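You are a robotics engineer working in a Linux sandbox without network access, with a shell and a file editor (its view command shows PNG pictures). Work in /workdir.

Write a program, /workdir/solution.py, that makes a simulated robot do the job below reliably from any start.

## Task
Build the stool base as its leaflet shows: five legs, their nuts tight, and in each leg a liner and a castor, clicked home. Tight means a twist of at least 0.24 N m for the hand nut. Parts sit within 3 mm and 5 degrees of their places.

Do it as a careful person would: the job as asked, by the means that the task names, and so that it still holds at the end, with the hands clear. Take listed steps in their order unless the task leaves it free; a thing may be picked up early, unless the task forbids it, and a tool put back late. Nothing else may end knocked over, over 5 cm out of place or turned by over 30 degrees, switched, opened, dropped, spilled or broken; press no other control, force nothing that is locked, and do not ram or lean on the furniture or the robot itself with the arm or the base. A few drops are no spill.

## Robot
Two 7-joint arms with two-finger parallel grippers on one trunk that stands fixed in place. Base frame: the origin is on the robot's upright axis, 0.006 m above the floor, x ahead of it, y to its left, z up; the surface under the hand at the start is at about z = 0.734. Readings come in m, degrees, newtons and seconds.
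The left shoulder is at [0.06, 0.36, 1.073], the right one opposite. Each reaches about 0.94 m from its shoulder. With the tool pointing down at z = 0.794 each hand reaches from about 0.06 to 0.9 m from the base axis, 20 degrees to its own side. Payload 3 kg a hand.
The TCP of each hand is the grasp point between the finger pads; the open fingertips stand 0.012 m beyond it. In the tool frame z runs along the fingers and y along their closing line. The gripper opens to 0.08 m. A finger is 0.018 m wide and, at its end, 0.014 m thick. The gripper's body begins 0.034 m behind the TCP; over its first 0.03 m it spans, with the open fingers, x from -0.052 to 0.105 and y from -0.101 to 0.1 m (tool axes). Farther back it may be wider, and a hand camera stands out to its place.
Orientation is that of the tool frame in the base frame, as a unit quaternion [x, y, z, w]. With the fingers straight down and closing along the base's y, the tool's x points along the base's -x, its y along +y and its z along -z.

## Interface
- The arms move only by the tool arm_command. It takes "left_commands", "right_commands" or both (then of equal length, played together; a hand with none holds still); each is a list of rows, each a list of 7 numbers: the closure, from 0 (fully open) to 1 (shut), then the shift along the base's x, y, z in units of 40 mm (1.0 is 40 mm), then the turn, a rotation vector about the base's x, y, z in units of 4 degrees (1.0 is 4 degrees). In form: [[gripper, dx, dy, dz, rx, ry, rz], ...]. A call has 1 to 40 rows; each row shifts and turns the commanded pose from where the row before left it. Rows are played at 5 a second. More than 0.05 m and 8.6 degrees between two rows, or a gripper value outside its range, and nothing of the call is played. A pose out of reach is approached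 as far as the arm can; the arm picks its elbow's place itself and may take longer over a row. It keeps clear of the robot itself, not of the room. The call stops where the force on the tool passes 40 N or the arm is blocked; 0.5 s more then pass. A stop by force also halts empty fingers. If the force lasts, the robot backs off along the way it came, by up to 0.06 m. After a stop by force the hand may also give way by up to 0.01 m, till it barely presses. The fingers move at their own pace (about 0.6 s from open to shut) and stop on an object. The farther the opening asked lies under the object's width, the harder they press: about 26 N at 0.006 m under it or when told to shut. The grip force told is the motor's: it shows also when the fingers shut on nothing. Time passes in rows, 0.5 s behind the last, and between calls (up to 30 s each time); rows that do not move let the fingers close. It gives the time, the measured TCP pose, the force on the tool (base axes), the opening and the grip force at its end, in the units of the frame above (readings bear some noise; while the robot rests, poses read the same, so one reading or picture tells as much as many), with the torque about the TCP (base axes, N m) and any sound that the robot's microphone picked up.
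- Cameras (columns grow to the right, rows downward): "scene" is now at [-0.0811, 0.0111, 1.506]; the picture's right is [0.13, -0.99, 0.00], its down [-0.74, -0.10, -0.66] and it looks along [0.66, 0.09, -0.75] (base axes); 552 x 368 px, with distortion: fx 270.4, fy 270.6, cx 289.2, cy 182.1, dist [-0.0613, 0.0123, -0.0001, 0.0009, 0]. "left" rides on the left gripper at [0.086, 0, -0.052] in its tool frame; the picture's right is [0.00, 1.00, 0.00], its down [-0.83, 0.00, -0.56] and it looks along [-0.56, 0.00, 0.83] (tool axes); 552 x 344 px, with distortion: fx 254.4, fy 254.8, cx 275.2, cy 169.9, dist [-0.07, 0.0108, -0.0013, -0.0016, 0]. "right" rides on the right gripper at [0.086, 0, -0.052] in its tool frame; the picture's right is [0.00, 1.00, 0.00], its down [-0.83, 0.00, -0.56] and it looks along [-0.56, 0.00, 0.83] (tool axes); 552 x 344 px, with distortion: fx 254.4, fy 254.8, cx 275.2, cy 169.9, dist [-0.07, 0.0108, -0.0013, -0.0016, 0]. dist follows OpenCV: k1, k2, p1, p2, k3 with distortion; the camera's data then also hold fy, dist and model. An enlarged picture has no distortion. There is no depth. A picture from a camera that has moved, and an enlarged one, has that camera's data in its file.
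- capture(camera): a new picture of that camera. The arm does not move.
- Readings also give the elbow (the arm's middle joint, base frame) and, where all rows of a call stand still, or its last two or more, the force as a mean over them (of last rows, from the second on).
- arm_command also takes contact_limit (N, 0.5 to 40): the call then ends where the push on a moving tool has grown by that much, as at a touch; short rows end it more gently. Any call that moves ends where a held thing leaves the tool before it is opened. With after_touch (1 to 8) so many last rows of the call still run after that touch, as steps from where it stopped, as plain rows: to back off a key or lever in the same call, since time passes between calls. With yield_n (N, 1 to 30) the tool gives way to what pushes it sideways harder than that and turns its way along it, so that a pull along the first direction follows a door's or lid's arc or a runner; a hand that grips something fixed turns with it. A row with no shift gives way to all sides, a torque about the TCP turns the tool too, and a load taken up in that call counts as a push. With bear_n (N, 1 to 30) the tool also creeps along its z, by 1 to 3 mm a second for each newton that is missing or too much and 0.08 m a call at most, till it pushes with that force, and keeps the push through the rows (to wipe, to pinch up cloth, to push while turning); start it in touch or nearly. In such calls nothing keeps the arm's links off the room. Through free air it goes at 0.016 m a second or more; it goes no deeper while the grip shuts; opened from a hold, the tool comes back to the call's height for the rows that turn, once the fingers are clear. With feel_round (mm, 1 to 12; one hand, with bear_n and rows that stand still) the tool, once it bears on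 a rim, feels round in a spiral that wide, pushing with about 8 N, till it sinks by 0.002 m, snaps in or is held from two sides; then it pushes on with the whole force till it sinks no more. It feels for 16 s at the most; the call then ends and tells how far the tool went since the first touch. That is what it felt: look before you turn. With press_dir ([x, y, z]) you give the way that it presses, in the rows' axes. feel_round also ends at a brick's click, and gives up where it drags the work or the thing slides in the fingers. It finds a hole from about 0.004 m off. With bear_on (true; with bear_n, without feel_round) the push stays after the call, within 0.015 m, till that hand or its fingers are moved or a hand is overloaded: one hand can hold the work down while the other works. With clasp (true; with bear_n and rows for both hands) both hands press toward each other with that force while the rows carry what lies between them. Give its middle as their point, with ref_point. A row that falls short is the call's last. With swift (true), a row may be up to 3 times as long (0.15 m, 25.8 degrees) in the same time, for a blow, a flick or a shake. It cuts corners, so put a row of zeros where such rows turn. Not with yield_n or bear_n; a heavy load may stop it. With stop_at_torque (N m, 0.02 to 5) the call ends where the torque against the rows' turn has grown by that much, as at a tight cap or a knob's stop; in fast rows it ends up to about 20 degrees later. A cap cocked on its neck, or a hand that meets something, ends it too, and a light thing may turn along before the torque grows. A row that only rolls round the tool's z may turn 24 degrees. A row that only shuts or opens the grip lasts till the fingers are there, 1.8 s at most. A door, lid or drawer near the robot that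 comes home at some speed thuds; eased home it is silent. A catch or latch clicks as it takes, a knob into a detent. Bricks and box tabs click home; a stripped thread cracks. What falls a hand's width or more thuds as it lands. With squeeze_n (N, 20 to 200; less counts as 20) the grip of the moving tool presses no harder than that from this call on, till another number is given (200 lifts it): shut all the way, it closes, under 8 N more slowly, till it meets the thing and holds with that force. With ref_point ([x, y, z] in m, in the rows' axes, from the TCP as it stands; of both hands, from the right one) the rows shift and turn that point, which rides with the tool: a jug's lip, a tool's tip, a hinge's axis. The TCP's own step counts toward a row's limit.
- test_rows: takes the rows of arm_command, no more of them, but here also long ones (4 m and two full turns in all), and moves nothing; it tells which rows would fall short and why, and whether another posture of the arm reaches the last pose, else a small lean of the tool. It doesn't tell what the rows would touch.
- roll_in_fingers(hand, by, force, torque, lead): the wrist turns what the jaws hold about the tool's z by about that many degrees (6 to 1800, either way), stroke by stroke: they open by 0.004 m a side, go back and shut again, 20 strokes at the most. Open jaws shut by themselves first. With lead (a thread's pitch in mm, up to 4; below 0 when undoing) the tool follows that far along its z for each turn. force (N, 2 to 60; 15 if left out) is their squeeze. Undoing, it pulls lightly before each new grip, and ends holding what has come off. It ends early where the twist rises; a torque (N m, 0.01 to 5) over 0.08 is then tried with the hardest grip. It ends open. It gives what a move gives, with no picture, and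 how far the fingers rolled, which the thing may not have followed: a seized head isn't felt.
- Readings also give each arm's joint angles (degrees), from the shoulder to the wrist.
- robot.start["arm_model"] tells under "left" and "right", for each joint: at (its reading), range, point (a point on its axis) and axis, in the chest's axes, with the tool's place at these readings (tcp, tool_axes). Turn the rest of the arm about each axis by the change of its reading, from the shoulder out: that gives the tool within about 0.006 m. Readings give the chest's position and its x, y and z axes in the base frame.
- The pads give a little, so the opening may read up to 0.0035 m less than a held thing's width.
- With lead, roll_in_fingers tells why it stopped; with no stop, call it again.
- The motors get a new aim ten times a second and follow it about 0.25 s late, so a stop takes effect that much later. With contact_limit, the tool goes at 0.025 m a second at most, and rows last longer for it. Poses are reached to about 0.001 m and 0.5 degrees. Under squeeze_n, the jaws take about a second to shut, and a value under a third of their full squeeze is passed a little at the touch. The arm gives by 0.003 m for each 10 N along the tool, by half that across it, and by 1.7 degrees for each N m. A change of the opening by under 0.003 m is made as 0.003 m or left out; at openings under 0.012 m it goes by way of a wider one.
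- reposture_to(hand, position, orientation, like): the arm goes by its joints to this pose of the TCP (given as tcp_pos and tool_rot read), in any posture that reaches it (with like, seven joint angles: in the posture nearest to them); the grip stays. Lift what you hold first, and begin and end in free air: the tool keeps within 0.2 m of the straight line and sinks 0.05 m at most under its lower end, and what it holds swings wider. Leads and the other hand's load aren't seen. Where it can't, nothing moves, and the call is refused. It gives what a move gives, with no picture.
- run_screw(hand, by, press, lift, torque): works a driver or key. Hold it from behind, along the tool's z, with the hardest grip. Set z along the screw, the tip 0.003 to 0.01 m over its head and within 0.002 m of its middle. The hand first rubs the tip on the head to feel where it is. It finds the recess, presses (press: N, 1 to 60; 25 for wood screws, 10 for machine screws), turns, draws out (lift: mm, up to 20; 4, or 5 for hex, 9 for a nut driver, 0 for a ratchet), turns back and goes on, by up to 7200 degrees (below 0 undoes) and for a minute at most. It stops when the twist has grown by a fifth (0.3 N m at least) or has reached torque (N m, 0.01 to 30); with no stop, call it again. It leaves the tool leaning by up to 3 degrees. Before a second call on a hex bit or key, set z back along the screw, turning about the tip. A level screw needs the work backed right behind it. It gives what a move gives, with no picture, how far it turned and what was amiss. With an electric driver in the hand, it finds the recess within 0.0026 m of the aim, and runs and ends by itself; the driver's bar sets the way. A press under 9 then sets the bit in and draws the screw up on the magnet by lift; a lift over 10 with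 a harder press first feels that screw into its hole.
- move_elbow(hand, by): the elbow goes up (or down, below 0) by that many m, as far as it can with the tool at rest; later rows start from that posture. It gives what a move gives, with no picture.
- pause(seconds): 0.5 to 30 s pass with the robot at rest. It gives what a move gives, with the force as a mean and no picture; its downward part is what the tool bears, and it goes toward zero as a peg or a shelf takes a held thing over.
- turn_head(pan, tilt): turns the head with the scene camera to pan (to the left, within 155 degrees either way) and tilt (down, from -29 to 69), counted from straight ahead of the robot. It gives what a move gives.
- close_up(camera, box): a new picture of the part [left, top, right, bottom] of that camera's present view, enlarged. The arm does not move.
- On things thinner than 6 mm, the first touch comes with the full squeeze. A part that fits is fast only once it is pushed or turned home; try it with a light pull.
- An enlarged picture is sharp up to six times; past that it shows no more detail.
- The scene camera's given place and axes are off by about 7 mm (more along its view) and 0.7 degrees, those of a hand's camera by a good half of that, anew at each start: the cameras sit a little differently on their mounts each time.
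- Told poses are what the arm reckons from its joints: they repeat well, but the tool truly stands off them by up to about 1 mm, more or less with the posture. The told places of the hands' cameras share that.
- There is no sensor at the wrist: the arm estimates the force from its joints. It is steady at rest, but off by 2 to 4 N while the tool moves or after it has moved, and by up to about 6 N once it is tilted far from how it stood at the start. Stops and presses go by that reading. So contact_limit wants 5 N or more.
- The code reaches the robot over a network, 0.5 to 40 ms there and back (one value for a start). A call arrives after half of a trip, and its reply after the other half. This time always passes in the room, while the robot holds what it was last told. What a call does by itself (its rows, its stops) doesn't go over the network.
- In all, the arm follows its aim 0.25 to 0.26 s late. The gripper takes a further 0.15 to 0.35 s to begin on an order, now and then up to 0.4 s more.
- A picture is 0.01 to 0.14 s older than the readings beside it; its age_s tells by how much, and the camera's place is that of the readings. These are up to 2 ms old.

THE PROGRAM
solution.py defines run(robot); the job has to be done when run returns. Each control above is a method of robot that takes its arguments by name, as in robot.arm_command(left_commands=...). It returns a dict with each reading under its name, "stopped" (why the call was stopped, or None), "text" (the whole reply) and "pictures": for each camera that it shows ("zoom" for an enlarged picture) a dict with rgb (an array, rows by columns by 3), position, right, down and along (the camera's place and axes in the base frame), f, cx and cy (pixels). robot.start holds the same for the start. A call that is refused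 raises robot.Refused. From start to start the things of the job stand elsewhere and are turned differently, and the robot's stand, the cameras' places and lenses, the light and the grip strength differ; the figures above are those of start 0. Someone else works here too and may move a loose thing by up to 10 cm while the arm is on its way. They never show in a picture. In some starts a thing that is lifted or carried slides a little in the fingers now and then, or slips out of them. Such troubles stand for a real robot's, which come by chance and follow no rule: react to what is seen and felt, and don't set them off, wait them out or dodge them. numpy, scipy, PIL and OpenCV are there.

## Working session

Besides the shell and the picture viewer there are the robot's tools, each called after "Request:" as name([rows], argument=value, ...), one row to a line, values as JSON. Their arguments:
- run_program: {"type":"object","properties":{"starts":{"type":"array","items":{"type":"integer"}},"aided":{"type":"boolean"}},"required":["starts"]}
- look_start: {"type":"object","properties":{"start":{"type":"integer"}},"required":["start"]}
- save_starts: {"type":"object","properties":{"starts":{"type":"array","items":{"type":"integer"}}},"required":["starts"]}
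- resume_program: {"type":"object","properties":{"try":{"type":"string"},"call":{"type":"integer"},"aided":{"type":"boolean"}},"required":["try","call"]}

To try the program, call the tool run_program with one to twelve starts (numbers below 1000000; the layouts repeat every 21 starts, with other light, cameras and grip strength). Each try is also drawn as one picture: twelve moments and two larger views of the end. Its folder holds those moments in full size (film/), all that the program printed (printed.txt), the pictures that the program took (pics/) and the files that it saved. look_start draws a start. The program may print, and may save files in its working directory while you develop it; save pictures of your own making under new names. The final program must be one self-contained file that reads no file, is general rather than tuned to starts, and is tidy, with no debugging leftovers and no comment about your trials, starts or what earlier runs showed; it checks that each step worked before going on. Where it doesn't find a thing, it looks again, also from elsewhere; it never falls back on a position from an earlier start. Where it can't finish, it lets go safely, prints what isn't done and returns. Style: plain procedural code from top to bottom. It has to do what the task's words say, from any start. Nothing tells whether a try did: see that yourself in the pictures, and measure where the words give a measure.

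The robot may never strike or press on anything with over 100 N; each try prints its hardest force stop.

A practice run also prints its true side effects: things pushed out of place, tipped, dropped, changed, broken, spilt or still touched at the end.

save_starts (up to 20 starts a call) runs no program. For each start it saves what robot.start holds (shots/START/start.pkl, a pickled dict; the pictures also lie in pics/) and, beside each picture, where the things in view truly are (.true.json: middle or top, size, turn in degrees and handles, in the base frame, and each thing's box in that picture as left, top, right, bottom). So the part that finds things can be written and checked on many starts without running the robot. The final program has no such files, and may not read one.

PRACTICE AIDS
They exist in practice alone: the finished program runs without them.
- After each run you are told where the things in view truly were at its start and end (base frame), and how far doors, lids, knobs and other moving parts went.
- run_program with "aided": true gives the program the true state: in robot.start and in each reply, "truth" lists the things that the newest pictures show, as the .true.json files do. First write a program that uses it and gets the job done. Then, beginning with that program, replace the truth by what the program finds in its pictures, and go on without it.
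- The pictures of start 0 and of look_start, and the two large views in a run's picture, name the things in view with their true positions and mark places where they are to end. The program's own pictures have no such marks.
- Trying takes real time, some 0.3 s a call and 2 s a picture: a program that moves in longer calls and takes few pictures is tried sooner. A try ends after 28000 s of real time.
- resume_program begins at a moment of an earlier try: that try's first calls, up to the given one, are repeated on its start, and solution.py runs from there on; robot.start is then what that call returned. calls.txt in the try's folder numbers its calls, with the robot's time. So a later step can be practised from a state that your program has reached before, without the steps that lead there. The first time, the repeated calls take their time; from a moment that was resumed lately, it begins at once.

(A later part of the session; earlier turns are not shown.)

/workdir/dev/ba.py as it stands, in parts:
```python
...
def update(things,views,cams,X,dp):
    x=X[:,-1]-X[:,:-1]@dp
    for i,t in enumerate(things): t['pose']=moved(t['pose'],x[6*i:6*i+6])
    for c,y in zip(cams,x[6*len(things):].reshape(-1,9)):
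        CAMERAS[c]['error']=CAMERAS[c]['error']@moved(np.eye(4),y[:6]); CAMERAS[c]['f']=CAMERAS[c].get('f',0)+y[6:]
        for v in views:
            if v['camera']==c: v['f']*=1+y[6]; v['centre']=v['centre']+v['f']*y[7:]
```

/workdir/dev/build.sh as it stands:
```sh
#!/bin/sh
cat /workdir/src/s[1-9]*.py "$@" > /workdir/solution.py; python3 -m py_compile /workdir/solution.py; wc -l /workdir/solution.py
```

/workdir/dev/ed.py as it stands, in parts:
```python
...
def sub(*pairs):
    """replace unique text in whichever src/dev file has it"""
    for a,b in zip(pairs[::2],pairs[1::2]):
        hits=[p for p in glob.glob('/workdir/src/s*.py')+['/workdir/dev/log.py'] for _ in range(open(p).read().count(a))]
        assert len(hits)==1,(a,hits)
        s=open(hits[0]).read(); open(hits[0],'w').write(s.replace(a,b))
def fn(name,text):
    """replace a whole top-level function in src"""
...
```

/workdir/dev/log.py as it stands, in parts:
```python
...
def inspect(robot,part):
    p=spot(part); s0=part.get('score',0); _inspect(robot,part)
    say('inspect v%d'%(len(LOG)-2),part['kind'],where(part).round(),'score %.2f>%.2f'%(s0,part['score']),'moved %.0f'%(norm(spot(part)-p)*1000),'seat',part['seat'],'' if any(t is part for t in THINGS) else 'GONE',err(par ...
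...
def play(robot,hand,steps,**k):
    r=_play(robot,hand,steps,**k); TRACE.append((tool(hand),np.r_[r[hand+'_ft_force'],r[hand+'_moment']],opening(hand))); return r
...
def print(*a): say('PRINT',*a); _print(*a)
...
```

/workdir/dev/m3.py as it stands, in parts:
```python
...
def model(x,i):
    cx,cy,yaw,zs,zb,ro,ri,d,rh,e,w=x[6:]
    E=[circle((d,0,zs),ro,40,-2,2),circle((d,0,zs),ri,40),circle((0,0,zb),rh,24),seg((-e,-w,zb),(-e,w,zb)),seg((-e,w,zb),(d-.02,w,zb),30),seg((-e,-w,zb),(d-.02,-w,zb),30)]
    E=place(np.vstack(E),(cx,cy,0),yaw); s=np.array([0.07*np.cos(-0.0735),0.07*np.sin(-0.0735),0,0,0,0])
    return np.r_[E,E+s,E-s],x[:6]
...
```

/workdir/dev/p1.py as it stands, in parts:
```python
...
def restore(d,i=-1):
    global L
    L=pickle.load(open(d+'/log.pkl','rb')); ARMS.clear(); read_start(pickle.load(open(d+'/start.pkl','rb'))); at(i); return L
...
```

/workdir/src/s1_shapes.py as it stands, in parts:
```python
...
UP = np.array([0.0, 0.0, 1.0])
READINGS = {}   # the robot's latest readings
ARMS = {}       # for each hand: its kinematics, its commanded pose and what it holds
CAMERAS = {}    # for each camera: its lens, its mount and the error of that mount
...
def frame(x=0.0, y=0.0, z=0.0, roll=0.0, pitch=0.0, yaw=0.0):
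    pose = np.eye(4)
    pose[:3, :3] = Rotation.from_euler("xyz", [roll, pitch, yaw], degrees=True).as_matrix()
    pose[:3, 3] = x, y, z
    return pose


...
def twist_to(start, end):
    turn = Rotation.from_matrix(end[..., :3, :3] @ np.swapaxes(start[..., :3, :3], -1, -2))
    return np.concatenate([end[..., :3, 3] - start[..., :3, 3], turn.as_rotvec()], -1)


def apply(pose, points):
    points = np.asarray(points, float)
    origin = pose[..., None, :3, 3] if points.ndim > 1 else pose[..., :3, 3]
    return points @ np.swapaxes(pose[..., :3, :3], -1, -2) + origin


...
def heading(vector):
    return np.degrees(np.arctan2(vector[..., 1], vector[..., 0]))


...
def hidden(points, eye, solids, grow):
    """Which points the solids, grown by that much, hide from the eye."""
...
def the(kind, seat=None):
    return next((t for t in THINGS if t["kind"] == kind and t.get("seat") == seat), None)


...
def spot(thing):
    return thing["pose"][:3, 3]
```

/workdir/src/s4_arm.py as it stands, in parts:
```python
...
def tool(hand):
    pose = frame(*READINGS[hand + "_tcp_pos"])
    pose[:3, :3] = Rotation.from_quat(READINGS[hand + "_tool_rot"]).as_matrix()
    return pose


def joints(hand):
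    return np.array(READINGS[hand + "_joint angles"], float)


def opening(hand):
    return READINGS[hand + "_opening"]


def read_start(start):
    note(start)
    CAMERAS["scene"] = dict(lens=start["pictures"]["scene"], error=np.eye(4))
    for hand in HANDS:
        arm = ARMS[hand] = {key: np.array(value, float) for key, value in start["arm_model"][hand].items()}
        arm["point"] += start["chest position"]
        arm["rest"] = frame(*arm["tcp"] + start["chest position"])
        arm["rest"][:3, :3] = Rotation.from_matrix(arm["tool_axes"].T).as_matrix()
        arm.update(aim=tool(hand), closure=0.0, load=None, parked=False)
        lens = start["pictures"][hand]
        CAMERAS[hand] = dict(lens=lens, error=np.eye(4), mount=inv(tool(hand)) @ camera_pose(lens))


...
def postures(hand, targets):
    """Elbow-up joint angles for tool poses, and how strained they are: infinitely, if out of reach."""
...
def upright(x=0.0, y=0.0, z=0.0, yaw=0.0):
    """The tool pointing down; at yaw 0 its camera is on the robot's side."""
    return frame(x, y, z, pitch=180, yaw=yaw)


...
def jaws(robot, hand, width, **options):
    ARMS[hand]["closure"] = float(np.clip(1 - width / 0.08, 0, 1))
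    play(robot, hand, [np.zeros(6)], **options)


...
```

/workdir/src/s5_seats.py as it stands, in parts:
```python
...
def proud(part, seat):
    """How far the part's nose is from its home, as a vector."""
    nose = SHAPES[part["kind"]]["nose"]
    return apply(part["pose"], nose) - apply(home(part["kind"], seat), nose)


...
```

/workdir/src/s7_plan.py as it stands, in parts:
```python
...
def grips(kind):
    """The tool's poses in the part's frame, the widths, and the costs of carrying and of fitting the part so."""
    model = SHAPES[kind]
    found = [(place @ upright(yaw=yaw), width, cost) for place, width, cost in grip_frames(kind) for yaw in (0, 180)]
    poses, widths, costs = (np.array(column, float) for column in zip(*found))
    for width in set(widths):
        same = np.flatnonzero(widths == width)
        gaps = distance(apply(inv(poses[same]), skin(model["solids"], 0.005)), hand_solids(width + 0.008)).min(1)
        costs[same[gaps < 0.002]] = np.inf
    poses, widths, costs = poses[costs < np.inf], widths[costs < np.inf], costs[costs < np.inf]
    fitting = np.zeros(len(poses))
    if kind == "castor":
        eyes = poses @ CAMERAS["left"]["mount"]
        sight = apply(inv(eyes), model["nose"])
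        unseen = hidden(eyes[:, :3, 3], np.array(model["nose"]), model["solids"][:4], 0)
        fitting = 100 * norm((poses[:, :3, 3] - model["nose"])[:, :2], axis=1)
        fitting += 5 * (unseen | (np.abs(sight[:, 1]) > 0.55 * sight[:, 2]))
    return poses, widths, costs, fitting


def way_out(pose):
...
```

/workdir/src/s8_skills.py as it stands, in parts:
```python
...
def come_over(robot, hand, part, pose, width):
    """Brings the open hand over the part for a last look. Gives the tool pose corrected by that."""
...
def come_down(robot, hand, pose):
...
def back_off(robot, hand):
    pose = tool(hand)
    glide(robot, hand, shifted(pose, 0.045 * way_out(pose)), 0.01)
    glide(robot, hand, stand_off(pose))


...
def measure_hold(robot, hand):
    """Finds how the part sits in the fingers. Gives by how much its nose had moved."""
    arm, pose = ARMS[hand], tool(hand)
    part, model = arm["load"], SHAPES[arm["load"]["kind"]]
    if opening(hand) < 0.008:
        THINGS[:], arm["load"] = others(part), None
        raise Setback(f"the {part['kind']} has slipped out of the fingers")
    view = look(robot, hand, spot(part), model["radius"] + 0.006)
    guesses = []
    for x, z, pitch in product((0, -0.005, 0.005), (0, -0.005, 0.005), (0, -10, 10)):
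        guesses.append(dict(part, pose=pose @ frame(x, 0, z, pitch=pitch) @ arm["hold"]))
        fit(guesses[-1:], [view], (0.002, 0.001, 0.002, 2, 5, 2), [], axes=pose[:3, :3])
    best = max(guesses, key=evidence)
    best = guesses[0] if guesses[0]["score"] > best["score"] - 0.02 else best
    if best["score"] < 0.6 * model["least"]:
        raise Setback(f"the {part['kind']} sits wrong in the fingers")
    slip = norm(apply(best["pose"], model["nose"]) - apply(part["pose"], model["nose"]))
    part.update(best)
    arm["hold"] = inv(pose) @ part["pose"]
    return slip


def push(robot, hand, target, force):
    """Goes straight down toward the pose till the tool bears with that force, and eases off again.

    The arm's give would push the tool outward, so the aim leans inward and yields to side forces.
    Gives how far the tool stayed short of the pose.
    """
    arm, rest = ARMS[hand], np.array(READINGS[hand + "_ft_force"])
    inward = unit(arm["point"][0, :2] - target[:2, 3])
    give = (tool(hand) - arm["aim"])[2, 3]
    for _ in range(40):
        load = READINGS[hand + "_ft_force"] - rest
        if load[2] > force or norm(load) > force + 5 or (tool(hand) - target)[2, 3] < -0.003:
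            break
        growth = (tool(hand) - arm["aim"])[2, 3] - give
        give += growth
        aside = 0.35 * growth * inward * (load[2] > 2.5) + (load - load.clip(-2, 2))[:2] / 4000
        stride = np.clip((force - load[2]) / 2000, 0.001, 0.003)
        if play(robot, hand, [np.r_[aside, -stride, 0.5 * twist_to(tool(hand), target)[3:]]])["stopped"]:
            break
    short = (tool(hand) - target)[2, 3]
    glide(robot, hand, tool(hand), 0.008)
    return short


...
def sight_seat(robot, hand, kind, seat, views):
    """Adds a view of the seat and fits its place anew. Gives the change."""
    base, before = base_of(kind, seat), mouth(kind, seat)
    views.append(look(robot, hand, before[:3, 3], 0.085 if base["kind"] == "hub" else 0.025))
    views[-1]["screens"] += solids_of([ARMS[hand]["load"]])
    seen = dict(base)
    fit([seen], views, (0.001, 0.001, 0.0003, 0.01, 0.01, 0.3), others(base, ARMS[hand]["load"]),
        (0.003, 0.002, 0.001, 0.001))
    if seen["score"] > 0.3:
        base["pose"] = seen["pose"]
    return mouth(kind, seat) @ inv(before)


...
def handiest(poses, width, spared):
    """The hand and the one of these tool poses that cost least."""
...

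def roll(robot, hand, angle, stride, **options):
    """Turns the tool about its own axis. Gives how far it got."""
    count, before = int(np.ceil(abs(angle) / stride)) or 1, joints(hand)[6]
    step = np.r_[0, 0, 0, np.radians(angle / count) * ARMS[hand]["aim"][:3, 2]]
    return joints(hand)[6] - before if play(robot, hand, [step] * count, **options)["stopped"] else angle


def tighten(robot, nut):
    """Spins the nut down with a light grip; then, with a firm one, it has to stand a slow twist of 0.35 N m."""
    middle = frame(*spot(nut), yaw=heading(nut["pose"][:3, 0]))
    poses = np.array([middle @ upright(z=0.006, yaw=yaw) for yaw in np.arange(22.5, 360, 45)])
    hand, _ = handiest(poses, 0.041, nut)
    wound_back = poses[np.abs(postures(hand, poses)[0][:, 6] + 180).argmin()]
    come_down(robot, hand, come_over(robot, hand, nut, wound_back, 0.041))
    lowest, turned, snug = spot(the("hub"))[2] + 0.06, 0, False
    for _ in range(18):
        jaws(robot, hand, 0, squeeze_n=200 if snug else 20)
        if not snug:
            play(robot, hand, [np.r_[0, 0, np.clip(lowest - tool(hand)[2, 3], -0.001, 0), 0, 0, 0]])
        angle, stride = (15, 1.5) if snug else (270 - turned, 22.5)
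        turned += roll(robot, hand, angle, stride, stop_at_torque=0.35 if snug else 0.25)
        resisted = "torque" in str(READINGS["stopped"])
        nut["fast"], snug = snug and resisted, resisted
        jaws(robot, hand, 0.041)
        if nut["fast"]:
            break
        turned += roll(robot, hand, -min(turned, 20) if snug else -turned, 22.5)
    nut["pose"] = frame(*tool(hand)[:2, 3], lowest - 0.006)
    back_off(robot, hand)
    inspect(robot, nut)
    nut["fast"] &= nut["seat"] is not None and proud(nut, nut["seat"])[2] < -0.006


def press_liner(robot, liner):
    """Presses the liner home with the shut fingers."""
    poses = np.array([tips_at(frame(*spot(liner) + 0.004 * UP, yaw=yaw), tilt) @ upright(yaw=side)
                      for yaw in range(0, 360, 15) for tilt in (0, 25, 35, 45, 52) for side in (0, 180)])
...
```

```bash
cd /workdir/dev; ./o 019_start42 . 190 | sed -n 20,140p; ls ../runs/019_start42*; cat ed.py
```

```text
#121 inspect v64 nut [98 278 33] 0.53>0.71 moved 1 seat None err [150.9 -11.8 -0.1] tilt 0/0
#121 PLAN leg 2 leg [-198 -362 13] left cost 0.5 grip [-15 0 3] 32 0 lean 0 cam-0.0 -> 2 lean 0 cam+0.0 2s
#125 confirm v66 leg True 0.60 [-0.4 0.1 0 0.3 0 0.4] err [-0.3 -0.2 0.9] tilt 0/0
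#137 hold v67 0.66 n122 [-0.3 0 -0.6 -0.1 -0.6 -0.2] open 0.0318 err [-0.1 -1 1.3] tilt 1/0
#138 sight v68 0.67 n39 [-0.4 0.1 -0.1 0]
#141 hold v69 0.55 n123 [0.3 -0.3 0.2 0.3 0.1 0.4] open 0.0318 err [-0.3 -0.7 1.4] tilt 0/1
#142 sight v70 0.61 n111 [0 0 0 0]
#163 push p0 short 1.9 from [0.1 0.6] end [1.1 -0.3 1.9 0 0.2 0] F [-0.1 2.6 6.2] open 31.8 2:6
#167 confirm v71 leg True 0.62 [1.2 0.3 -0.4 0.2 0.2 0.5] err [0 -0.8 1.1] tilt 0/0
#167 DONE leg 2 wall 240
#167 PLAN leg 0 leg [6 -362 13] right cost 0.0 grip [0 0 3] 32 0 lean 0 cam+0.0 -> 0 lean 0 cam+0.0 2s
#171 confirm v72 leg True 0.58 [0.2 0.3 -0.1 -0.2 0 -0.1] err [-0.2 0 0.5] tilt 0/0
#183 hold v73 0.64 n151 [-0.1 0 -0.9 0 -0.4 0.4] open 0.0318 err [-0.8 0.2 0.8] tilt 0/0
#184 sight v74 0.63 n47 [0.2 -0.3 0 0]
#187 hold v75 0.63 n151 [-0.1 0.2 0.2 0.2 -0.2 -0.2] open 0.0318 err [-0.4 -0.2 0.9] tilt 1/0
#188 sight v76 0.60 n58 [0 0 -0.1 -0.1]
#210 push p1 short 1.3 from [0.5 0.7] end [0.3 1.6 1.3 0.2 0 0] F [0.7 0.1 6.4] open 31.8 1:4 1:5 1:6
#214 confirm v77 leg True 0.66 [-0.4 1.5 0 0 0.1 -0.1] err [-0.3 -0.1 0.9] tilt 0/0
#214 DONE leg 0 wall 307
#221 PLAN nut 2 nut [-54 278 33] left cost 0.1 grip [0 0 6] 30 0 lean 0 cam+0.0 -> 2 lean 0 cam+0.0 4s
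#224 confirm v84 nut True 0.71 [-0.3 0.2 0 0 0 -0.1] err [-0.6 0.1 0.1] tilt 0/0
#232 hold v85 0.46 n98 [0.2 0.1 -0.3 0.1 -0.3 -0.2] open 0.0311 err [0.1 -0.5 0.4] tilt 0/0
#233 sight v86 0.64 n587 [-0.2 0.4 0.3 0.1]
#236 hold v87 0.47 n98 [0.5 0 -0.1 -0.1 0.3 -0.3] open 0.0311 err [0.5 0.2 0.5] tilt 0/0
#237 sight v88 0.62 n988 [0 0 0.2 0]
#248 push p2 short 0.9 from [0.3 0.1] end [0.5 0 0.9 -0.2 0 0.3] F [1.2 -1.1 6.1] open 31.1 1:6 1:6
#252 confirm v89 nut True 0.52 [0.4 0.1 -0.1 0 0 0.8] err [0.6 0.2 0.9] tilt 0/0
#255 confirm v90 nut True 0.51 [-0.4 -0.5 0 0 0 0.2] err [0.1 -0.3 0.9] tilt 0/0
#265 TEXT left hand out of reach, approached as far as the arm can: row 3 (row 3: joint 7 at its end (1 is at the shoulder); short by 0.0 m and 15.0 degrees)
#265 roll 270 of 270 q7 -208.9 [2.6, -1.6, -0.5] -0.05 0.0301 None
#270 roll -25 of 270 q7 34.1 [1.6, -1.0, 0.0] -0.16 0.0315 stopped in row 3 (left hand): the torque
#272 roll 25 of 25 q7 9.9 [1.7, -1.9, -0.9] -0.01 0.0416 None
#274 roll 15 of 15 q7 -4.8 [0.0, -1.2, -1.6] -0.06 0.0308 None
#279 TEXT left hand out of reach, approached as far as the arm can: row 10 (row 10: joint 7 at its end (1 is at the shoulder); short by 0.0 m and 5.0 degrees)
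#279 roll 270 of 270 q7 -208.8 [0.9, -1.7, 0.4] -0.07 0.0308 None
#284 roll 270 of 270 q7 -208.7 [2.2, -2.5, -0.5] -0.04 0.0311 None
#289 roll 270 of 270 q7 -208.8 [2.0, -2.3, -1.1] -0.03 0.0311 None
#294 roll 270 of 270 q7 -208.6 [-0.6, -2.2, -2.1] 0.1 0.0311 None
#299 roll 270 of 270 q7 -208.7 [1.2, -1.6, -2.5] -0.13 0.0308 None
#304 roll 270 of 270 q7 -208.9 [2.8, -3.7, -0.6] -0.16 0.0311 None
#309 roll 270 of 270 q7 -208.8 [1.3, -2.6, -0.4] 0.0 0.0308 None
#314 roll -268 of 270 q7 -208.3 [1.4, -1.7, 0.1] 0.01 0.0304 stopped in row 12 (left hand): the torqu
#316 TEXT left hand out of reach, approached as far as the arm can: row 1 (row 1: joint 7 at its end (1 is at the shoulder); short by 0.0 m and 22.0 degrees)
#316 roll 268 of 268 q7 -208.8 [0.8, -0.9, -0.5] -0.07 0.0416 None
#318 roll 15 of 15 q7 -208.4 [9.9, -11.0, -1.7] 0.22 0.0304 None
#323 TEXT left hand out of reach, approached as far as the arm can: row 1 (row 1: joint 7 at its end (1 is at the shoulder); short by 0.0 m and 8.0 degrees)
#323 roll -14 of 270 q7 -208.3 [-0.1, -4.0, -0.7] 0.07 0.0304 stopped in row 2 (left hand): the torque
#325 TEXT left hand out of reach, approached as far as the arm can: row 1 (row 1: joint 7 at its end (1 is at the shoulder); short by 0.0 m and 14.0 degrees)
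#325 roll 14 of 14 q7 -208.8 [0.1, -3.9, -1.2] -0.03 0.0413 None
#327 roll 15 of 15 q7 -208.6 [1.8, -15.3, -0.7] 0.09 0.0301 None
#332 TEXT left hand out of reach, approached as far as the arm can: row 1 (row 1: joint 7 at its end (1 is at the shoulder); short by 0.0 m and 8.0 degrees)
#332 roll 270 of 270 q7 -208.7 [-9.2, 3.7, 2.4] -0.31 0.0259 None
#337 roll -8 of 270 q7 51.8 [0.9, -6.2, -3.7] -0.09 0.0301 stopped in row 2 (left hand): the torque
#339 roll 8 of 8 q7 43.6 [1.1, -3.3, 1.7] -0.21 0.0413 None
#341 roll 15 of 15 q7 29.0 [0.3, -4.0, -1.6] -0.05 0.0308 None
#346 TEXT left hand out of reach, approached as far as the arm can: row 12 (row 12: joint 7 at its end (1 is at the shoulder); short by 0.0 m and 16.0 degrees)
#346 roll 270 of 270 q7 -208.5 [-4.0, -5.2, 1.7] 0.26 0.0304 None
#355 inspect v91 nut [45 -32 55] 0.47>0.57 moved 2 seat 2 err [-0.3 -0.2 -0.3] tilt 0/0
#358 confirm v93 nut True 0.61 [-0.3 -0.2 0.1 0 0 0.1] err [-0.5 -0.4 -0.2] tilt 0/0
#364 roll -6 of 270 q7 -202.1 [1.5, -3.9, 0.5] -0.05 0.0304 stopped in row 1 (left hand): the torque
#366 roll 6 of 6 q7 -205.4 [1.0, -1.1, -1.0] -0.11 0.0413 None
#368 roll 0 of 15 q7 -205.0 [2.8, -2.6, 0.1] -0.15 0.0308 stopped in row 3 (left hand): the torque
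#375 inspect v94 nut [44 -33 55] 0.57>0.59 moved 1 seat 2 err [-0.1 -0.9 0.1] tilt 0/0
#375 DONE nut 2 wall 744
#375 PLAN nut 0 nut [-130 277 33] left cost 0.0 grip [0 0 6] 30 0 lean 0 cam+0.0 -> 0 lean 0 cam-0.0 3s
#378 confirm v96 nut True 0.70 [-0.2 0.3 0.1 0 0 0] err [-0.5 0.1 0.1] tilt 0/0
#390 hold v97 0.49 n98 [0.4 0.2 0.3 0 -0.3 0] open 0.0311 err [-0.7 -0.3 0.9] tilt 0/0
#391 sight v98 0.64 n520 [0.4 0.4 0.2 -0.3]
#394 hold v99 0.46 n99 [0.3 -0.2 0.2 0.1 0.2 -0.2] open 0.0311 err [-1 -0.6 0.2] tilt 0/0
#395 sight v100 0.60 n792 [0.1 0.2 -0.1 -0.2]
#407 push p3 short 0.6 from [0.1 0] end [-0.3 -0.1 0.6 -0.1 -0.1 0] F [-0.7 -1.2 8.5] open 31.1 1:5 1:5 1:6 1:8
#411 confirm v101 nut True 0.48 [-0.2 0.1 0 0 0 0.5] err [-0.3 0 0.7] tilt 0/0
#414 confirm v102 nut True 0.56 [0 -0.4 0 0 0 0.2] err [-0.3 -0.4 0.7] tilt 0/0
#424 TEXT left hand out of reach, approached as far as the arm can: row 4 (row 4: joint 7 at its end (1 is at the shoulder); short by 0.0 m and 22.0 degrees)
#424 roll 270 of 270 q7 -208.6 [2.5, -3.0, 0.0] -0.06 0.0301 None
#429 roll 270 of 270 q7 -208.8 [0.5, -2.4, -2.2] 0.03 0.0315 None
#434 roll 270 of 270 q7 -208.8 [-1.4, -2.6, 0.7] -0.09 0.0301 None
#439 roll 270 of 270 q7 -208.7 [0.4, -5.0, -0.6] -0.18 0.0315 None
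#444 roll 270 of 270 q7 -208.7 [2.1, -3.0, 1.0] 0.08 0.0301 None
#449 roll 270 of 270 q7 -208.7 [2.7, -2.6, -1.8] -0.01 0.0315 None
#454 roll 270 of 270 q7 -208.6 [0.9, -2.1, -1.9] -0.11 0.0301 None
#459 roll 270 of 270 q7 -208.4 [1.2, -0.4, -0.2] -0.13 0.0315 None
#464 roll -218 of 270 q7 -157.1 [-0.4, -1.8, 0.3] 0.07 0.0304 stopped in row 12 (left hand): the torqu
#466 TEXT left hand out of reach, approached as far as the arm can: row 3 (row 3: joint 7 at its end (1 is at the shoulder); short by 0.0 m and 13.0 degrees)
#466 roll 218 of 218 q7 -208.9 [2.5, -0.5, -2.6] -0.02 0.0413 None
#468 roll 15 of 15 q7 -208.8 [0.3, -10.9, -4.1] 0.02 0.0311 None
#473 TEXT left hand out of reach, approached as far as the arm can: row 1 (row 1: joint 7 at its end (1 is at the shoulder); short by 0.0 m and 8.0 degrees)
#473 roll -1 of 270 q7 -194.7 [-1.1, -0.5, -0.9] 0.16 0.0304 stopped in row 2 (left hand): the torque
#475 roll 1 of 1 q7 -195.8 [0.8, -0.4, -1.0] -0.07 0.0413 None
#477 roll -1 of 15 q7 -196.3 [0.3, -0.4, 0.6] -0.26 0.0301 stopped in row 2 (left hand): the torque
#485 inspect v103 nut [-55 1 55] 0.46>0.62 moved 4 seat 0 err [0 0 0.1] tilt 0/0
#485 DONE nut 0 wall 1006
#492 PLAN liner 2 liner [-130 336 29] left cost 1.6 grip [-1 0 12] 26 0 lean 30 cam+0.5 -> 2 lean 30 cam+0.5 6s
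#495 confirm v111 liner True 0.87 [0 0.8 0 0 0 0] err [0.5 0.5 1] tilt 0/0
#505 hold v112 0.63 n130 [0.3 0.3 -0.5 -0.1 0.4 0] open 0.0245 err [0.3 -0.5 1] tilt 0/0
#506 sight v113 0.55 n137 [-0.4 -0.5 0.2 0]
#509 hold v114 0.67 n129 [-0.3 -0.1 0.1 0.1 0 0] open 0.0245 err [-0.4 -0.7 0.3] tilt 0/0
#510 sight v115 0.57 n186 [0 0 0.1 0]
#533 push p4 short -1.2 from [-0.1 0] end [-1.4 0.4 -1.2 -0.1 -0.2 0.1] F [2.6 -1.2 28.7] open 23.4 13:4 13:6 11:8 11:12 9:14 8:18 7:18 3:16 1:17 -1:17 -1:22 -1:24 -1:26 -1:27 -1:29
#537 confirm v116 liner True 0.81 [-1.8 0.5 0 0 0 0] err [-0.9 -0.4 -1] tilt 0/5
#541 confirm v117 liner True 0.81 [0 0.2 -0.1 0 0 0] err [-0.9 -0.2 -1] tilt 0/5
#562 push p5 short 0.2 from [0.3 0.3] end [0.2 -0.4 0.2 0.1 0.1 0.1] F [4.6 1 31.4] open 0.0 1:5 0:6 0:9 0:13 0:17 0:20 -0:24 -0:27 -0:28 -0:31 0:31
#566 confirm v118 liner True 0.82 [0.3 -0.7 -0.1 0 0 0] err [-0.6 -0.8 0.1] tilt 0/4
#566 DONE liner 2 wall 1131
#566 PLAN liner 0 liner [-54 337 29] left cost 0.0 grip [0 0 9] 26 0 lean 0 cam+0.0 -> 0 lean 0 cam-0.0 8s
#570 confirm v119 liner True 0.87 [0.1 0.2 0 0 0 0] err [0.2 0.1 1.1] tilt 0/0
#580 hold v120 0.52 n148 [-0.3 0.1 0.2 0.5 -0.7 0.1] open 0.0234 err [-0.2 0.4 -0.5] tilt 1/0
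#581 sight v121 0.51 n140 [0.5 2.2 0.1 0]
#584 hold v122 0.50 n148 [0 -0.1 -0.1 -0.1 0 0] open 0.0234 err [0 -0.2 0.1] tilt 0/1
#585 sight v123 0.54 n226 [-0.1 -0.1 -0.1 0]
#601 push p6 short -1.8 from [0.2 0] end [0.2 -0.6 -1.8 -0.4 -0.2 0] F [-1.5 1.8 29.6] open 23.4 14:3 12:3 10:9 8:12 6:13 4:12 1:14 -1:15 -1:24 -2:27 -2:30
#605 confirm v124 liner True 0.85 [-0.6 -0.5 -0.1 0 0 0] err [-0.2 0.2 1] tilt 0/0
#608 confirm v125 liner True 0.83 [0.1 0.3 0 0 0 0] err [-0.2 0.5 1] tilt 0/0
#624 push p7 short -0.4 from [0.2 0.8] end [0.2 0.3 -0.4 -0.1 -0.2 -0.1] F [-0.1 -0.3 32.8] open 0.0 -0:3 -0:7 -0:15 -0:20 -0:27 -0:30 -0:33
#628 confirm v126 liner True 0.84 [-0.1 -0.2 -0.1 0 0 0] err [-0.2 0.3 1] tilt 0/0
#628 DONE liner 0 wall 1230
#635 PLAN castor 2 castor [-191 399 55] left cost 1.8 grip [-13 0 0] 45 0 lean 30 cam-0.5 -> 2 lean 30 cam-0.5 4s
#638 confirm v133 castor True 0.52 [0.1 0.1 0.1 0 0 -0.2] err [0.6 -0.6 -0.6] tilt 0/4
#649 hold v134 0.44 n131 [0.1 0 -0.6 0 -3 0.1] open 0.0451 err [0.1 -0.5 0.7] tilt 3/4
#650 sight v135 0.66 n130 [0.1 0 0.3 0]
#653 hold v136 0.47 n131 [-0.1 -0.1 0.3 0.1 0 0] open 0.0451 err [0.4 -0.4 -0.2] tilt 0/1
calls.txt
film
film.png
log.pkl
out.txt
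pics
printed.txt
push.pkl
solution.py
start.pkl
import glob
def sub(*pairs):
    """replace unique text in whichever src/dev file has it"""
    for a,b in zip(pairs[::2],pairs[1::2]):
        hits=[p for p in glob.glob('/workdir/src/s*.py')+['/workdir/dev/log.py'] for _ in range(open(p).read().count(a))]
        assert len(hits)==1,(a,hits)
        s=open(hits[0]).read(); open(hits[0],'w').write(s.replace(a,b))
def fn(name,text):
    """replace a whole top-level function in src"""
    import re
    for p in glob.glob('/workdir/src/s*.py'):
        s=open(p).read(); m=re.search(r'^def '+name+r'\(.*?(?=^\n\n\S|\Z)',s,re.S|re.M)
        if m:
            new=text.strip('\n')+'\n' if text else ''
            open(p,'w').write(s[:m.start()]+new+s[m.end()+(0 if text else 2):]); return
    raise KeyError(name)
```

View /workdir/start0/pics/000_scene.png

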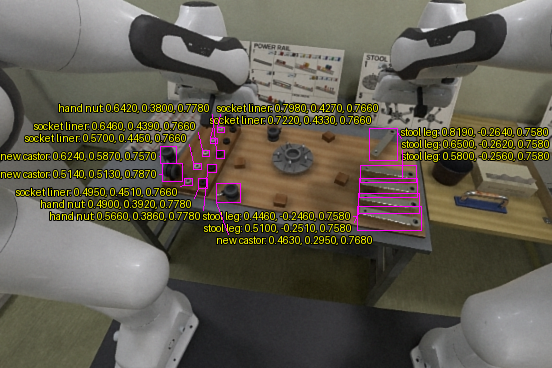

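```bash
cd /workdir/dev; ./o 019_start42 "castor|push|TEXT" 230 | tail -22; ./o 019_start43 "roll" 150 | head -40
```

```text
#346 TEXT left hand out of reach, approached as far as the arm can: row 12 (row 12: joint 7 at its end (1 is at the shoulder); short by 0.0 m and 16.0 degrees)
#407 push p3 short 0.6 from [0.1 0] end [-0.3 -0.1 0.6 -0.1 -0.1 0] F [-0.7 -1.2 8.5] open 31.1 1:5 1:5 1:6 1:8
#424 TEXT left hand out of reach, approached as far as the arm can: row 4 (row 4: joint 7 at its end (1 is at the shoulder); short by 0.0 m and 22.0 degrees)
#466 TEXT left hand out of reach, approached as far as the arm can: row 3 (row 3: joint 7 at its end (1 is at the shoulder); short by 0.0 m and 13.0 degrees)
#473 TEXT left hand out of reach, approached as far as the arm can: row 1 (row 1: joint 7 at its end (1 is at the shoulder); short by 0.0 m and 8.0 degrees)
#533 push p4 short -1.2 from [-0.1 0] end [-1.4 0.4 -1.2 -0.1 -0.2 0.1] F [2.6 -1.2 28.7] open 23.4 13:4 13:6 11:8 11:12 9:14 8:18 7:18 3:16 1:17 -1:17 -1:22 -1:24 -1:26 -1:27 -1:29
#562 push p5 short 0.2 from [0.3 0.3] end [0.2 -0.4 0.2 0.1 0.1 0.1] F [4.6 1 31.4] open 0.0 1:5 0:6 0:9 0:13 0:17 0:20 -0:24 -0:27 -0:28 -0:31 0:31
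#601 push p6 short -1.8 from [0.2 0] end [0.2 -0.6 -1.8 -0.4 -0.2 0] F [-1.5 1.8 29.6] open 23.4 14:3 12:3 10:9 8:12 6:13 4:12 1:14 -1:15 -1:24 -2:27 -2:30
#624 push p7 short -0.4 from [0.2 0.8] end [0.2 0.3 -0.4 -0.1 -0.2 -0.1] F [-0.1 -0.3 32.8] open 0.0 -0:3 -0:7 -0:15 -0:20 -0:27 -0:30 -0:33
#635 PLAN castor 2 castor [-191 399 55] left cost 1.8 grip [-13 0 0] 45 0 lean 30 cam-0.5 -> 2 lean 30 cam-0.5 4s
#638 confirm v133 castor True 0.52 [0.1 0.1 0.1 0 0 -0.2] err [0.6 -0.6 -0.6] tilt 0/4
#675 TEXT heard: snap
#678 push p8 short -1.3 from [0.2 -0.1] end [1.8 0 -1.3 -0.1 0.2 0.2] F [-3.2 2 30.4] open 45.1 1:4 0:7 0:12 -0:16 -0:19 -0:22 -0:23 -0:26 -1:26 -1:28 -1:30
#682 confirm v138 castor True 0.50 [1 0.7 -0.1 0 0 0.9] err [-1.1 0.5 1] tilt 0/0
#682 DONE castor 2 wall 1309
#682 PLAN castor 0 castor [-215 169 23] left cost 3.4 grip [0 0 0] 50 0 lean 30 cam+0.5 -> 0 lean 60 cam-0.9 2s
#686 confirm v139 castor True 0.75 [0.1 0.5 0 0 0 -0.2] err [0.3 -0.2 -0.1] tilt 90/90
#718 TEXT heard: snap
#722 push p9 short -7.7 from [0.2 0.2] end [0.6 0.1 -7.7 0 -0.1 0] F [2 -3.2 15.1] open 47.3 1:5 1:14 -1:17 -2:25 -3:24 -8:15
#726 confirm v144 castor True 0.66 [0.2 -0.1 0.2 0 0 0] err [-0.4 -0.7 0.5] tilt 0/0
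#726 DONE castor 0 wall 1369
#727 PRINT Not done: leg 2, leg 4, leg 5, nut 2, nut 4, nut 5, liner 2, liner 4, liner 5, castor 2, castor 4, castor 5
#276 roll 270 of 270 q7 84.7 [1.3, -1.0, 0.0] -0.33 0.0315 None
#281 roll 270 of 270 q7 84.6 [0.3, -2.8, 0.8] -0.32 0.0307 None
#286 roll 270 of 270 q7 85.2 [0.0, 0.4, 0.0] 0.05 0.0315 None
#291 roll 92 of 270 q7 -74.5 [0.3, 0.6, -0.6] -0.05 0.0307 stopped in row 5 (right hand): the torqu
#295 roll 15 of 15 q7 -78.6 [-2.7, -2.5, 0.7] -0.13 0.031 None
#300 roll 163 of 270 q7 4.6 [0.1, 0.4, 1.8] -0.17 0.0305 stopped in row 9 (right hand): the torqu
#304 roll 15 of 15 q7 0.5 [1.3, -0.7, -1.2] -0.06 0.031 None
#309 roll 270 of 270 q7 106.3 [0.0, 0.4, 0.5] -0.18 0.0302 None
#314 roll 31 of 270 q7 -115.0 [0.7, -0.3, 1.9] -0.21 0.0315 stopped in row 3 (right hand): the torqu
#318 roll 15 of 15 q7 -119.4 [0.6, 0.3, -2.0] 0.1 0.03 None
#323 roll 270 of 270 q7 108.3 [2.8, 1.0, -0.3] 0.02 0.031 None
#328 roll 270 of 270 q7 108.4 [1.4, 0.2, 0.4] -0.09 0.031 None
#333 roll 248 of 270 q7 104.5 [0.7, 1.9, -2.8] -0.06 0.0302 stopped in row 12 (right hand): the torq
#337 roll 1 of 15 q7 86.4 [1.4, 1.9, 0.2] -0.39 0.031 stopped in row 3 (right hand): the torqu
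#389 roll 270 of 270 q7 78.4 [-1.1, 0.4, -2.0] -0.07 0.0305 None
#394 roll 67 of 270 q7 -99.0 [0.6, 1.6, 0.0] 0.02 0.0315 stopped in row 4 (right hand): the torqu
#398 roll 15 of 15 q7 -102.9 [0.2, 0.0, -0.5] -0.1 0.0302 None
#403 roll 270 of 270 q7 85.9 [-2.4, 1.6, 0.2] -0.02 0.0305 None
#408 roll 270 of 270 q7 85.9 [1.5, 2.8, -0.7] -0.14 0.0315 None
#413 roll 270 of 270 q7 86.4 [1.1, 0.5, -0.1] -0.09 0.0302 None
#418 roll 77 of 270 q7 -82.5 [1.2, 2.4, -1.6] -0.03 0.0315 stopped in row 6 (right hand): the torqu
#422 roll 15 of 15 q7 -86.6 [1.9, 1.7, -1.7] -0.1 0.03 None
#427 roll 270 of 270 q7 95.0 [-2.9, 1.5, 2.0] -0.05 0.0302 None
#432 roll 270 of 270 q7 94.5 [-2.3, 1.5, 0.1] -0.05 0.0315 None
#437 roll 270 of 270 q7 94.4 [-1.6, 0.2, -0.1] -0.14 0.0302 None
#442 roll 91 of 270 q7 -59.1 [0.0, -0.2, 0.7] 0.01 0.0302 stopped in row 6 (right hand): the torqu
#446 roll 0 of 15 q7 -77.0 [-1.1, -0.1, 0.0] -0.31 0.031 stopped in row 3 (right hand): the torqu
```

```bash
cd /workdir/dev; cat > e.py <<'EOF'
from ed import *
sub('''        arm.update(aim=tool(hand), closure=0.0, load=None, parked=False)
''','''        arm["sense"] = np.sign(arm["axis"][6] @ arm["rest"][:3, 2])
        arm.update(aim=tool(hand), closure=0.0, load=None, parked=False)
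''')
fn('roll','''
def roll(robot, hand, angle, stride, **options):
    """Turns the tool about its own axis. Gives how far it got."""
    count, before = int(np.ceil(abs(angle) / stride)) or 1, joints(hand)[6]
    step = np.r_[0, 0, 0, np.radians(angle / count) * ARMS[hand]["aim"][:3, 2]]
    if play(robot, hand, [step] * count, **options)["stopped"]:
        return (joints(hand)[6] - before) * ARMS[hand]["sense"]
    return angle
''')
fn('tighten','''
def tighten(robot, nut):
    """Spins the nut down with a light grip; then, with a firm one, it has to stand a slow twist of 0.4 N m."""
    middle = frame(*spot(nut), yaw=heading(nut["pose"][:3, 0]))
    poses = np.array([middle @ upright(z=0.006, yaw=yaw) for yaw in np.arange(22.5, 360, 45)])
    hand, _ = handiest(poses, 0.041, nut)
    wound_back = poses[np.abs(postures(hand, poses)[0][:, 6] + 45 + 135 * ARMS[hand]["sense"]).argmin()]
    come_down(robot, hand, come_over(robot, hand, nut, wound_back, 0.041))
    lowest, turned, snug = spot(the("hub"))[2] + 0.06, 0, False
    for _ in range(18):
        jaws(robot, hand, 0, squeeze_n=200 if snug else 20)
        if abs(opening(hand) - 0.03) > 0.004:
            break
        if not snug:
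            play(robot, hand, [np.r_[0, 0, np.clip(lowest - tool(hand)[2, 3], -0.001, 0), 0, 0, 0]])
        angle, stride = (15, 1.5) if snug else (260 - turned, 22.5)
        turned += roll(robot, hand, angle, stride, stop_at_torque=0.4 if snug else 0.3)
        resisted = "torque" in str(READINGS["stopped"])
        nut["fast"], snug = snug and resisted, resisted
        if nut["fast"] or READINGS["stopped"] and not resisted:
            break
        jaws(robot, hand, 0.041)
        turned += roll(robot, hand, min(245 - turned, 0) if snug else -45 * round(turned / 45), 22.5)
    nut["pose"] = frame(*tool(hand)[:3, 3] - 0.006 * UP)
    jaws(robot, hand, 0.041)
    back_off(robot, hand)
    inspect(robot, nut)
    nut["fast"] &= nut["seat"] is not None and proud(nut, nut["seat"])[2] < -0.006
''')
# leg grips must show an end
sub('''    fitting = np.zeros(len(poses))
    if kind == "castor":
        eyes = poses @ CAMERAS["left"]["mount"]
        sight = apply(inv(eyes), model["nose"])
        unseen = hidden(eyes[:, :3, 3], np.array(model["nose"]), model["solids"][:4], 0)
        fitting = 100 * norm((poses[:, :3, 3] - model["nose"])[:, :2], axis=1)
        fitting += 5 * (unseen | (np.abs(sight[:, 1]) > 0.55 * sight[:, 2]))
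    return poses, widths, costs, fitting
''','''    eyes = poses @ CAMERAS["left"]["mount"]
    sight = apply(inv(eyes), model["nose"] + 0.021 * UP * (kind == "leg"))
    unseen, lever = np.abs(sight[:, 1]) > 0.55 * sight[:, 2], 0
    if kind == "castor":
        unseen |= hidden(eyes[:, :3, 3], np.array(model["nose"]), model["solids"][:4], 0)
        lever = norm((poses[:, :3, 3] - model["nose"])[:, :2], axis=1)
    return poses, widths, costs, 5.0 * unseen + 100 * lever
''')
sub('best = guesses[0] if guesses[0]["score"] > best["score"] - 0.02 else best','best = guesses[0] if guesses[0]["score"] > best["score"] - 0.05 else best')
sub('''    if seen["score"] > 0.3:
        base["pose"]''','''    if seen["score"] > 0.35 and seen["seen"] > 30:
        base["pose"]''')
sub('''    give = (tool(hand) - arm["aim"])[2, 3]
''','''    give, clicks = (tool(hand) - arm["aim"])[2, 3], READINGS["clicks"]
''','''        if play(robot, hand, [np.r_[aside, -stride, 0.5 * twist_to(tool(hand), target)[3:]]])["stopped"]:
            break
''','''        play(robot, hand, [np.r_[aside, -stride, 0.5 * twist_to(tool(hand), target)[3:]]])
        if READINGS["stopped"] or READINGS["clicks"] > clicks:
            break
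''','till the tool bears with that force, and eases off again.','till the tool bears with that force or something clicks, and eases off.')
EOF
python3 e.py; cat p1.py | head -60; cat > /tmp/t.py <<'EOF'
exec(open('p1.py').read())
restore('../runs/019_start42')
P,W,C,F=grips('leg')
for p,c,f in zip(P,C,F):
    if abs(p[2,2])>.85: print((p[:3,3]*1000).round(), 'camx %.1f lean %.0f'%(p[0,0],np.degrees(np.arcsin(p[0,2]))), round(c,1), f, end=' | ')
EOF
sh build.sh; python3 /tmp/t.py
```

```text
exec(open('t0.py').read())
def restore(d,i=-1):
    global L
    L=pickle.load(open(d+'/log.pkl','rb')); ARMS.clear(); read_start(pickle.load(open(d+'/start.pkl','rb'))); at(i); return L
def at(i):
    e=L[i]; THINGS[:]=[dict(t) for t in e['things']]; READINGS.update(e['readings'])
    for c in CAMERAS: CAMERAS[c]['error']=e['errors'][c]
def vw(i):
    e=L[i]; rgb=cv2.imdecode(e['jpg'],1); return dict(e,rgb=rgb,image=cv2.GaussianBlur(rgb.astype(np.float32),(0,0),.9))
def where(p): return (apply(inv(the('jig')['pose']),p[:3,3])*1000).round()
def desc(T): return 'lean %.0f cam%+.1f slant %.0f'%(np.degrees(np.arccos(-T[2,2].clip(-1,1))),T[2,0],np.degrees(np.arcsin(T[2,1])))
def mock(verbose=True):
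    out=[]
    for kind in STEPS:
        for seat in ORDER:
            for n in range(7):
                if the(kind,seat) or not base_of(kind,seat): break
                t=time.time()
                try: m=plan(kind,seat,.008)
                except Setback as e: out.append('FAIL %s%d'%(kind,seat)); verbose and print(out[-1]); break
                p=m['part']; G=grips(p['kind']); g=G[0][m['grip']]; c=effort(m['goals']@g,G[1][m['grip']]+.012,obstacles(p))[m['side']]; goal=m['goals'][c.argmin()]
                if verbose: print(kind,seat,p['kind'],where(p['pose']),HANDS[m['side']],'cost %.1f'%m['cost'],'grip',(g[:3,3]*1000).round(),'%.0f'%(G[1][m['grip']]*1000),m['approach'][2],desc(p['pose']@g),'->',m['seat'],where(goal),desc(goal@g),'%.1fs'%(time.time()-t))
                out.append('%s%s%s:%.0f'%(p['kind'][:2],HANDS[m['side']][0].upper(),'-' if m['seat'] is None else m['seat'],m['cost']))
                p['pose']=goal; p['seat']=m['seat'] if m['seat']==seat else None
    return out
if __name__=='__main__' and sys.argv[0].endswith('p1.py'):
    restore(sys.argv[1]); J=the('jig')['pose']; THINGS[-1]['pose']=J@frame(.099,.278,.0325)
    print([len(grips(k)[0]) for k in STEPS]); mock()
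1445 /workdir/solution.pyTraceback (most recent call last):
  File "/tmp/t.py", line 1, in <module>
    exec(open('p1.py').read())
    ~~~~^^^^^^^^^^^^^^^^^^^^^^
  File "<string>", line 1, in <module>
  File "<string>", line 4, in <module>
ModuleNotFoundError: No module named 'vis'
```

```bash
cd /workdir/dev; cp /tmp/t.py t.py; python3 t.py | tr '|' '\n' | awk '{print}' | grep -E "lean -?(0|30) " | tr '\n' '|'
```

```text
[-59.   0.   6.] camx -0.9 lean 30 2.2 0.0 | [-59.   0.   6.] camx 0.9 lean 30 2.2 5.0 | [-60.   0.   3.] camx -1.0 lean 0 2.2 0.0 | [-60.   0.   3.] camx 1.0 lean -0 2.2 5.0 | [-61.   0.   6.] camx -0.9 lean -30 2.2 0.0 | [-44.   0.   6.] camx -0.9 lean 30 1.3 0.0 | [-44.   0.   6.] camx 0.9 lean 30 1.3 5.0 | [-45.   0.   3.] camx -1.0 lean 0 1.3 0.0 | [-45.   0.   3.] camx 1.0 lean -0 1.3 5.0 | [-46.   0.   6.] camx -0.9 lean -30 1.3 0.0 | [-29.   0.   6.] camx -0.9 lean 30 0.6 0.0 | [-29.   0.   6.] camx 0.9 lean 30 0.6 5.0 | [-30.   0.   3.] camx -1.0 lean 0 0.6 0.0 | [-30.   0.   3.] camx 1.0 lean -0 0.6 5.0 | [-31.   0.   6.] camx -0.9 lean -30 0.6 0.0 | [-14.   0.   6.] camx -0.9 lean 30 0.1 0.0 | [-14.   0.   6.] camx 0.9 lean 30 0.1 5.0 | [-15.   0.   3.] camx -1.0 lean 0 0.1 0.0 | [-15.   0.   3.] camx 1.0 lean -0 0.1 5.0 | [-16.   0.   6.] camx -0.9 lean -30 0.1 0.0 | [1. 0. 6.] camx 0.9 lean 30 0.0 5.0 | [0. 0. 3.] camx -1.0 lean 0 0.0 0.0 | [0. 0. 3.] camx 1.0 lean -0 0.0 5.0 | [-1.  0.  6.] camx -0.9 lean -30 0.0 0.0 | [16.  0.  6.] camx 0.9 lean 30 0.1 5.0 | [15.  0.  3.] camx -1.0 lean 0 0.1 5.0 | [15.  0.  3.] camx 1.0 lean -0 0.1 5.0 | [14.  0.  6.] camx -0.9 lean -30 0.1 5.0 | [14.  0.  6.] camx 0.9 lean -30 0.1 0.0 | [31.  0.  6.] camx 0.9 lean 30 0.6 5.0 | [30.  0.  3.] camx -1.0 lean 0 0.6 5.0 | [30.  0.  3.] camx 1.0 lean -0 0.6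 5.0 | [29.  0.  6.] camx -0.9 lean -30 0.6 5.0 | [29.  0.  6.] camx 0.9 lean -30 0.6 0.0 | [46.  0.  6.] camx 0.9 lean 30 1.3 5.0 | [45.  0.  3.] camx -1.0 lean 0 1.3 5.0 | [45.  0.  3.] camx 1.0 lean -0 1.3 5.0 | [44.  0.  6.] camx -0.9 lean -30 1.3 5.0 | [44.  0.  6.] camx 0.9 lean -30 1.3 0.0 |
```

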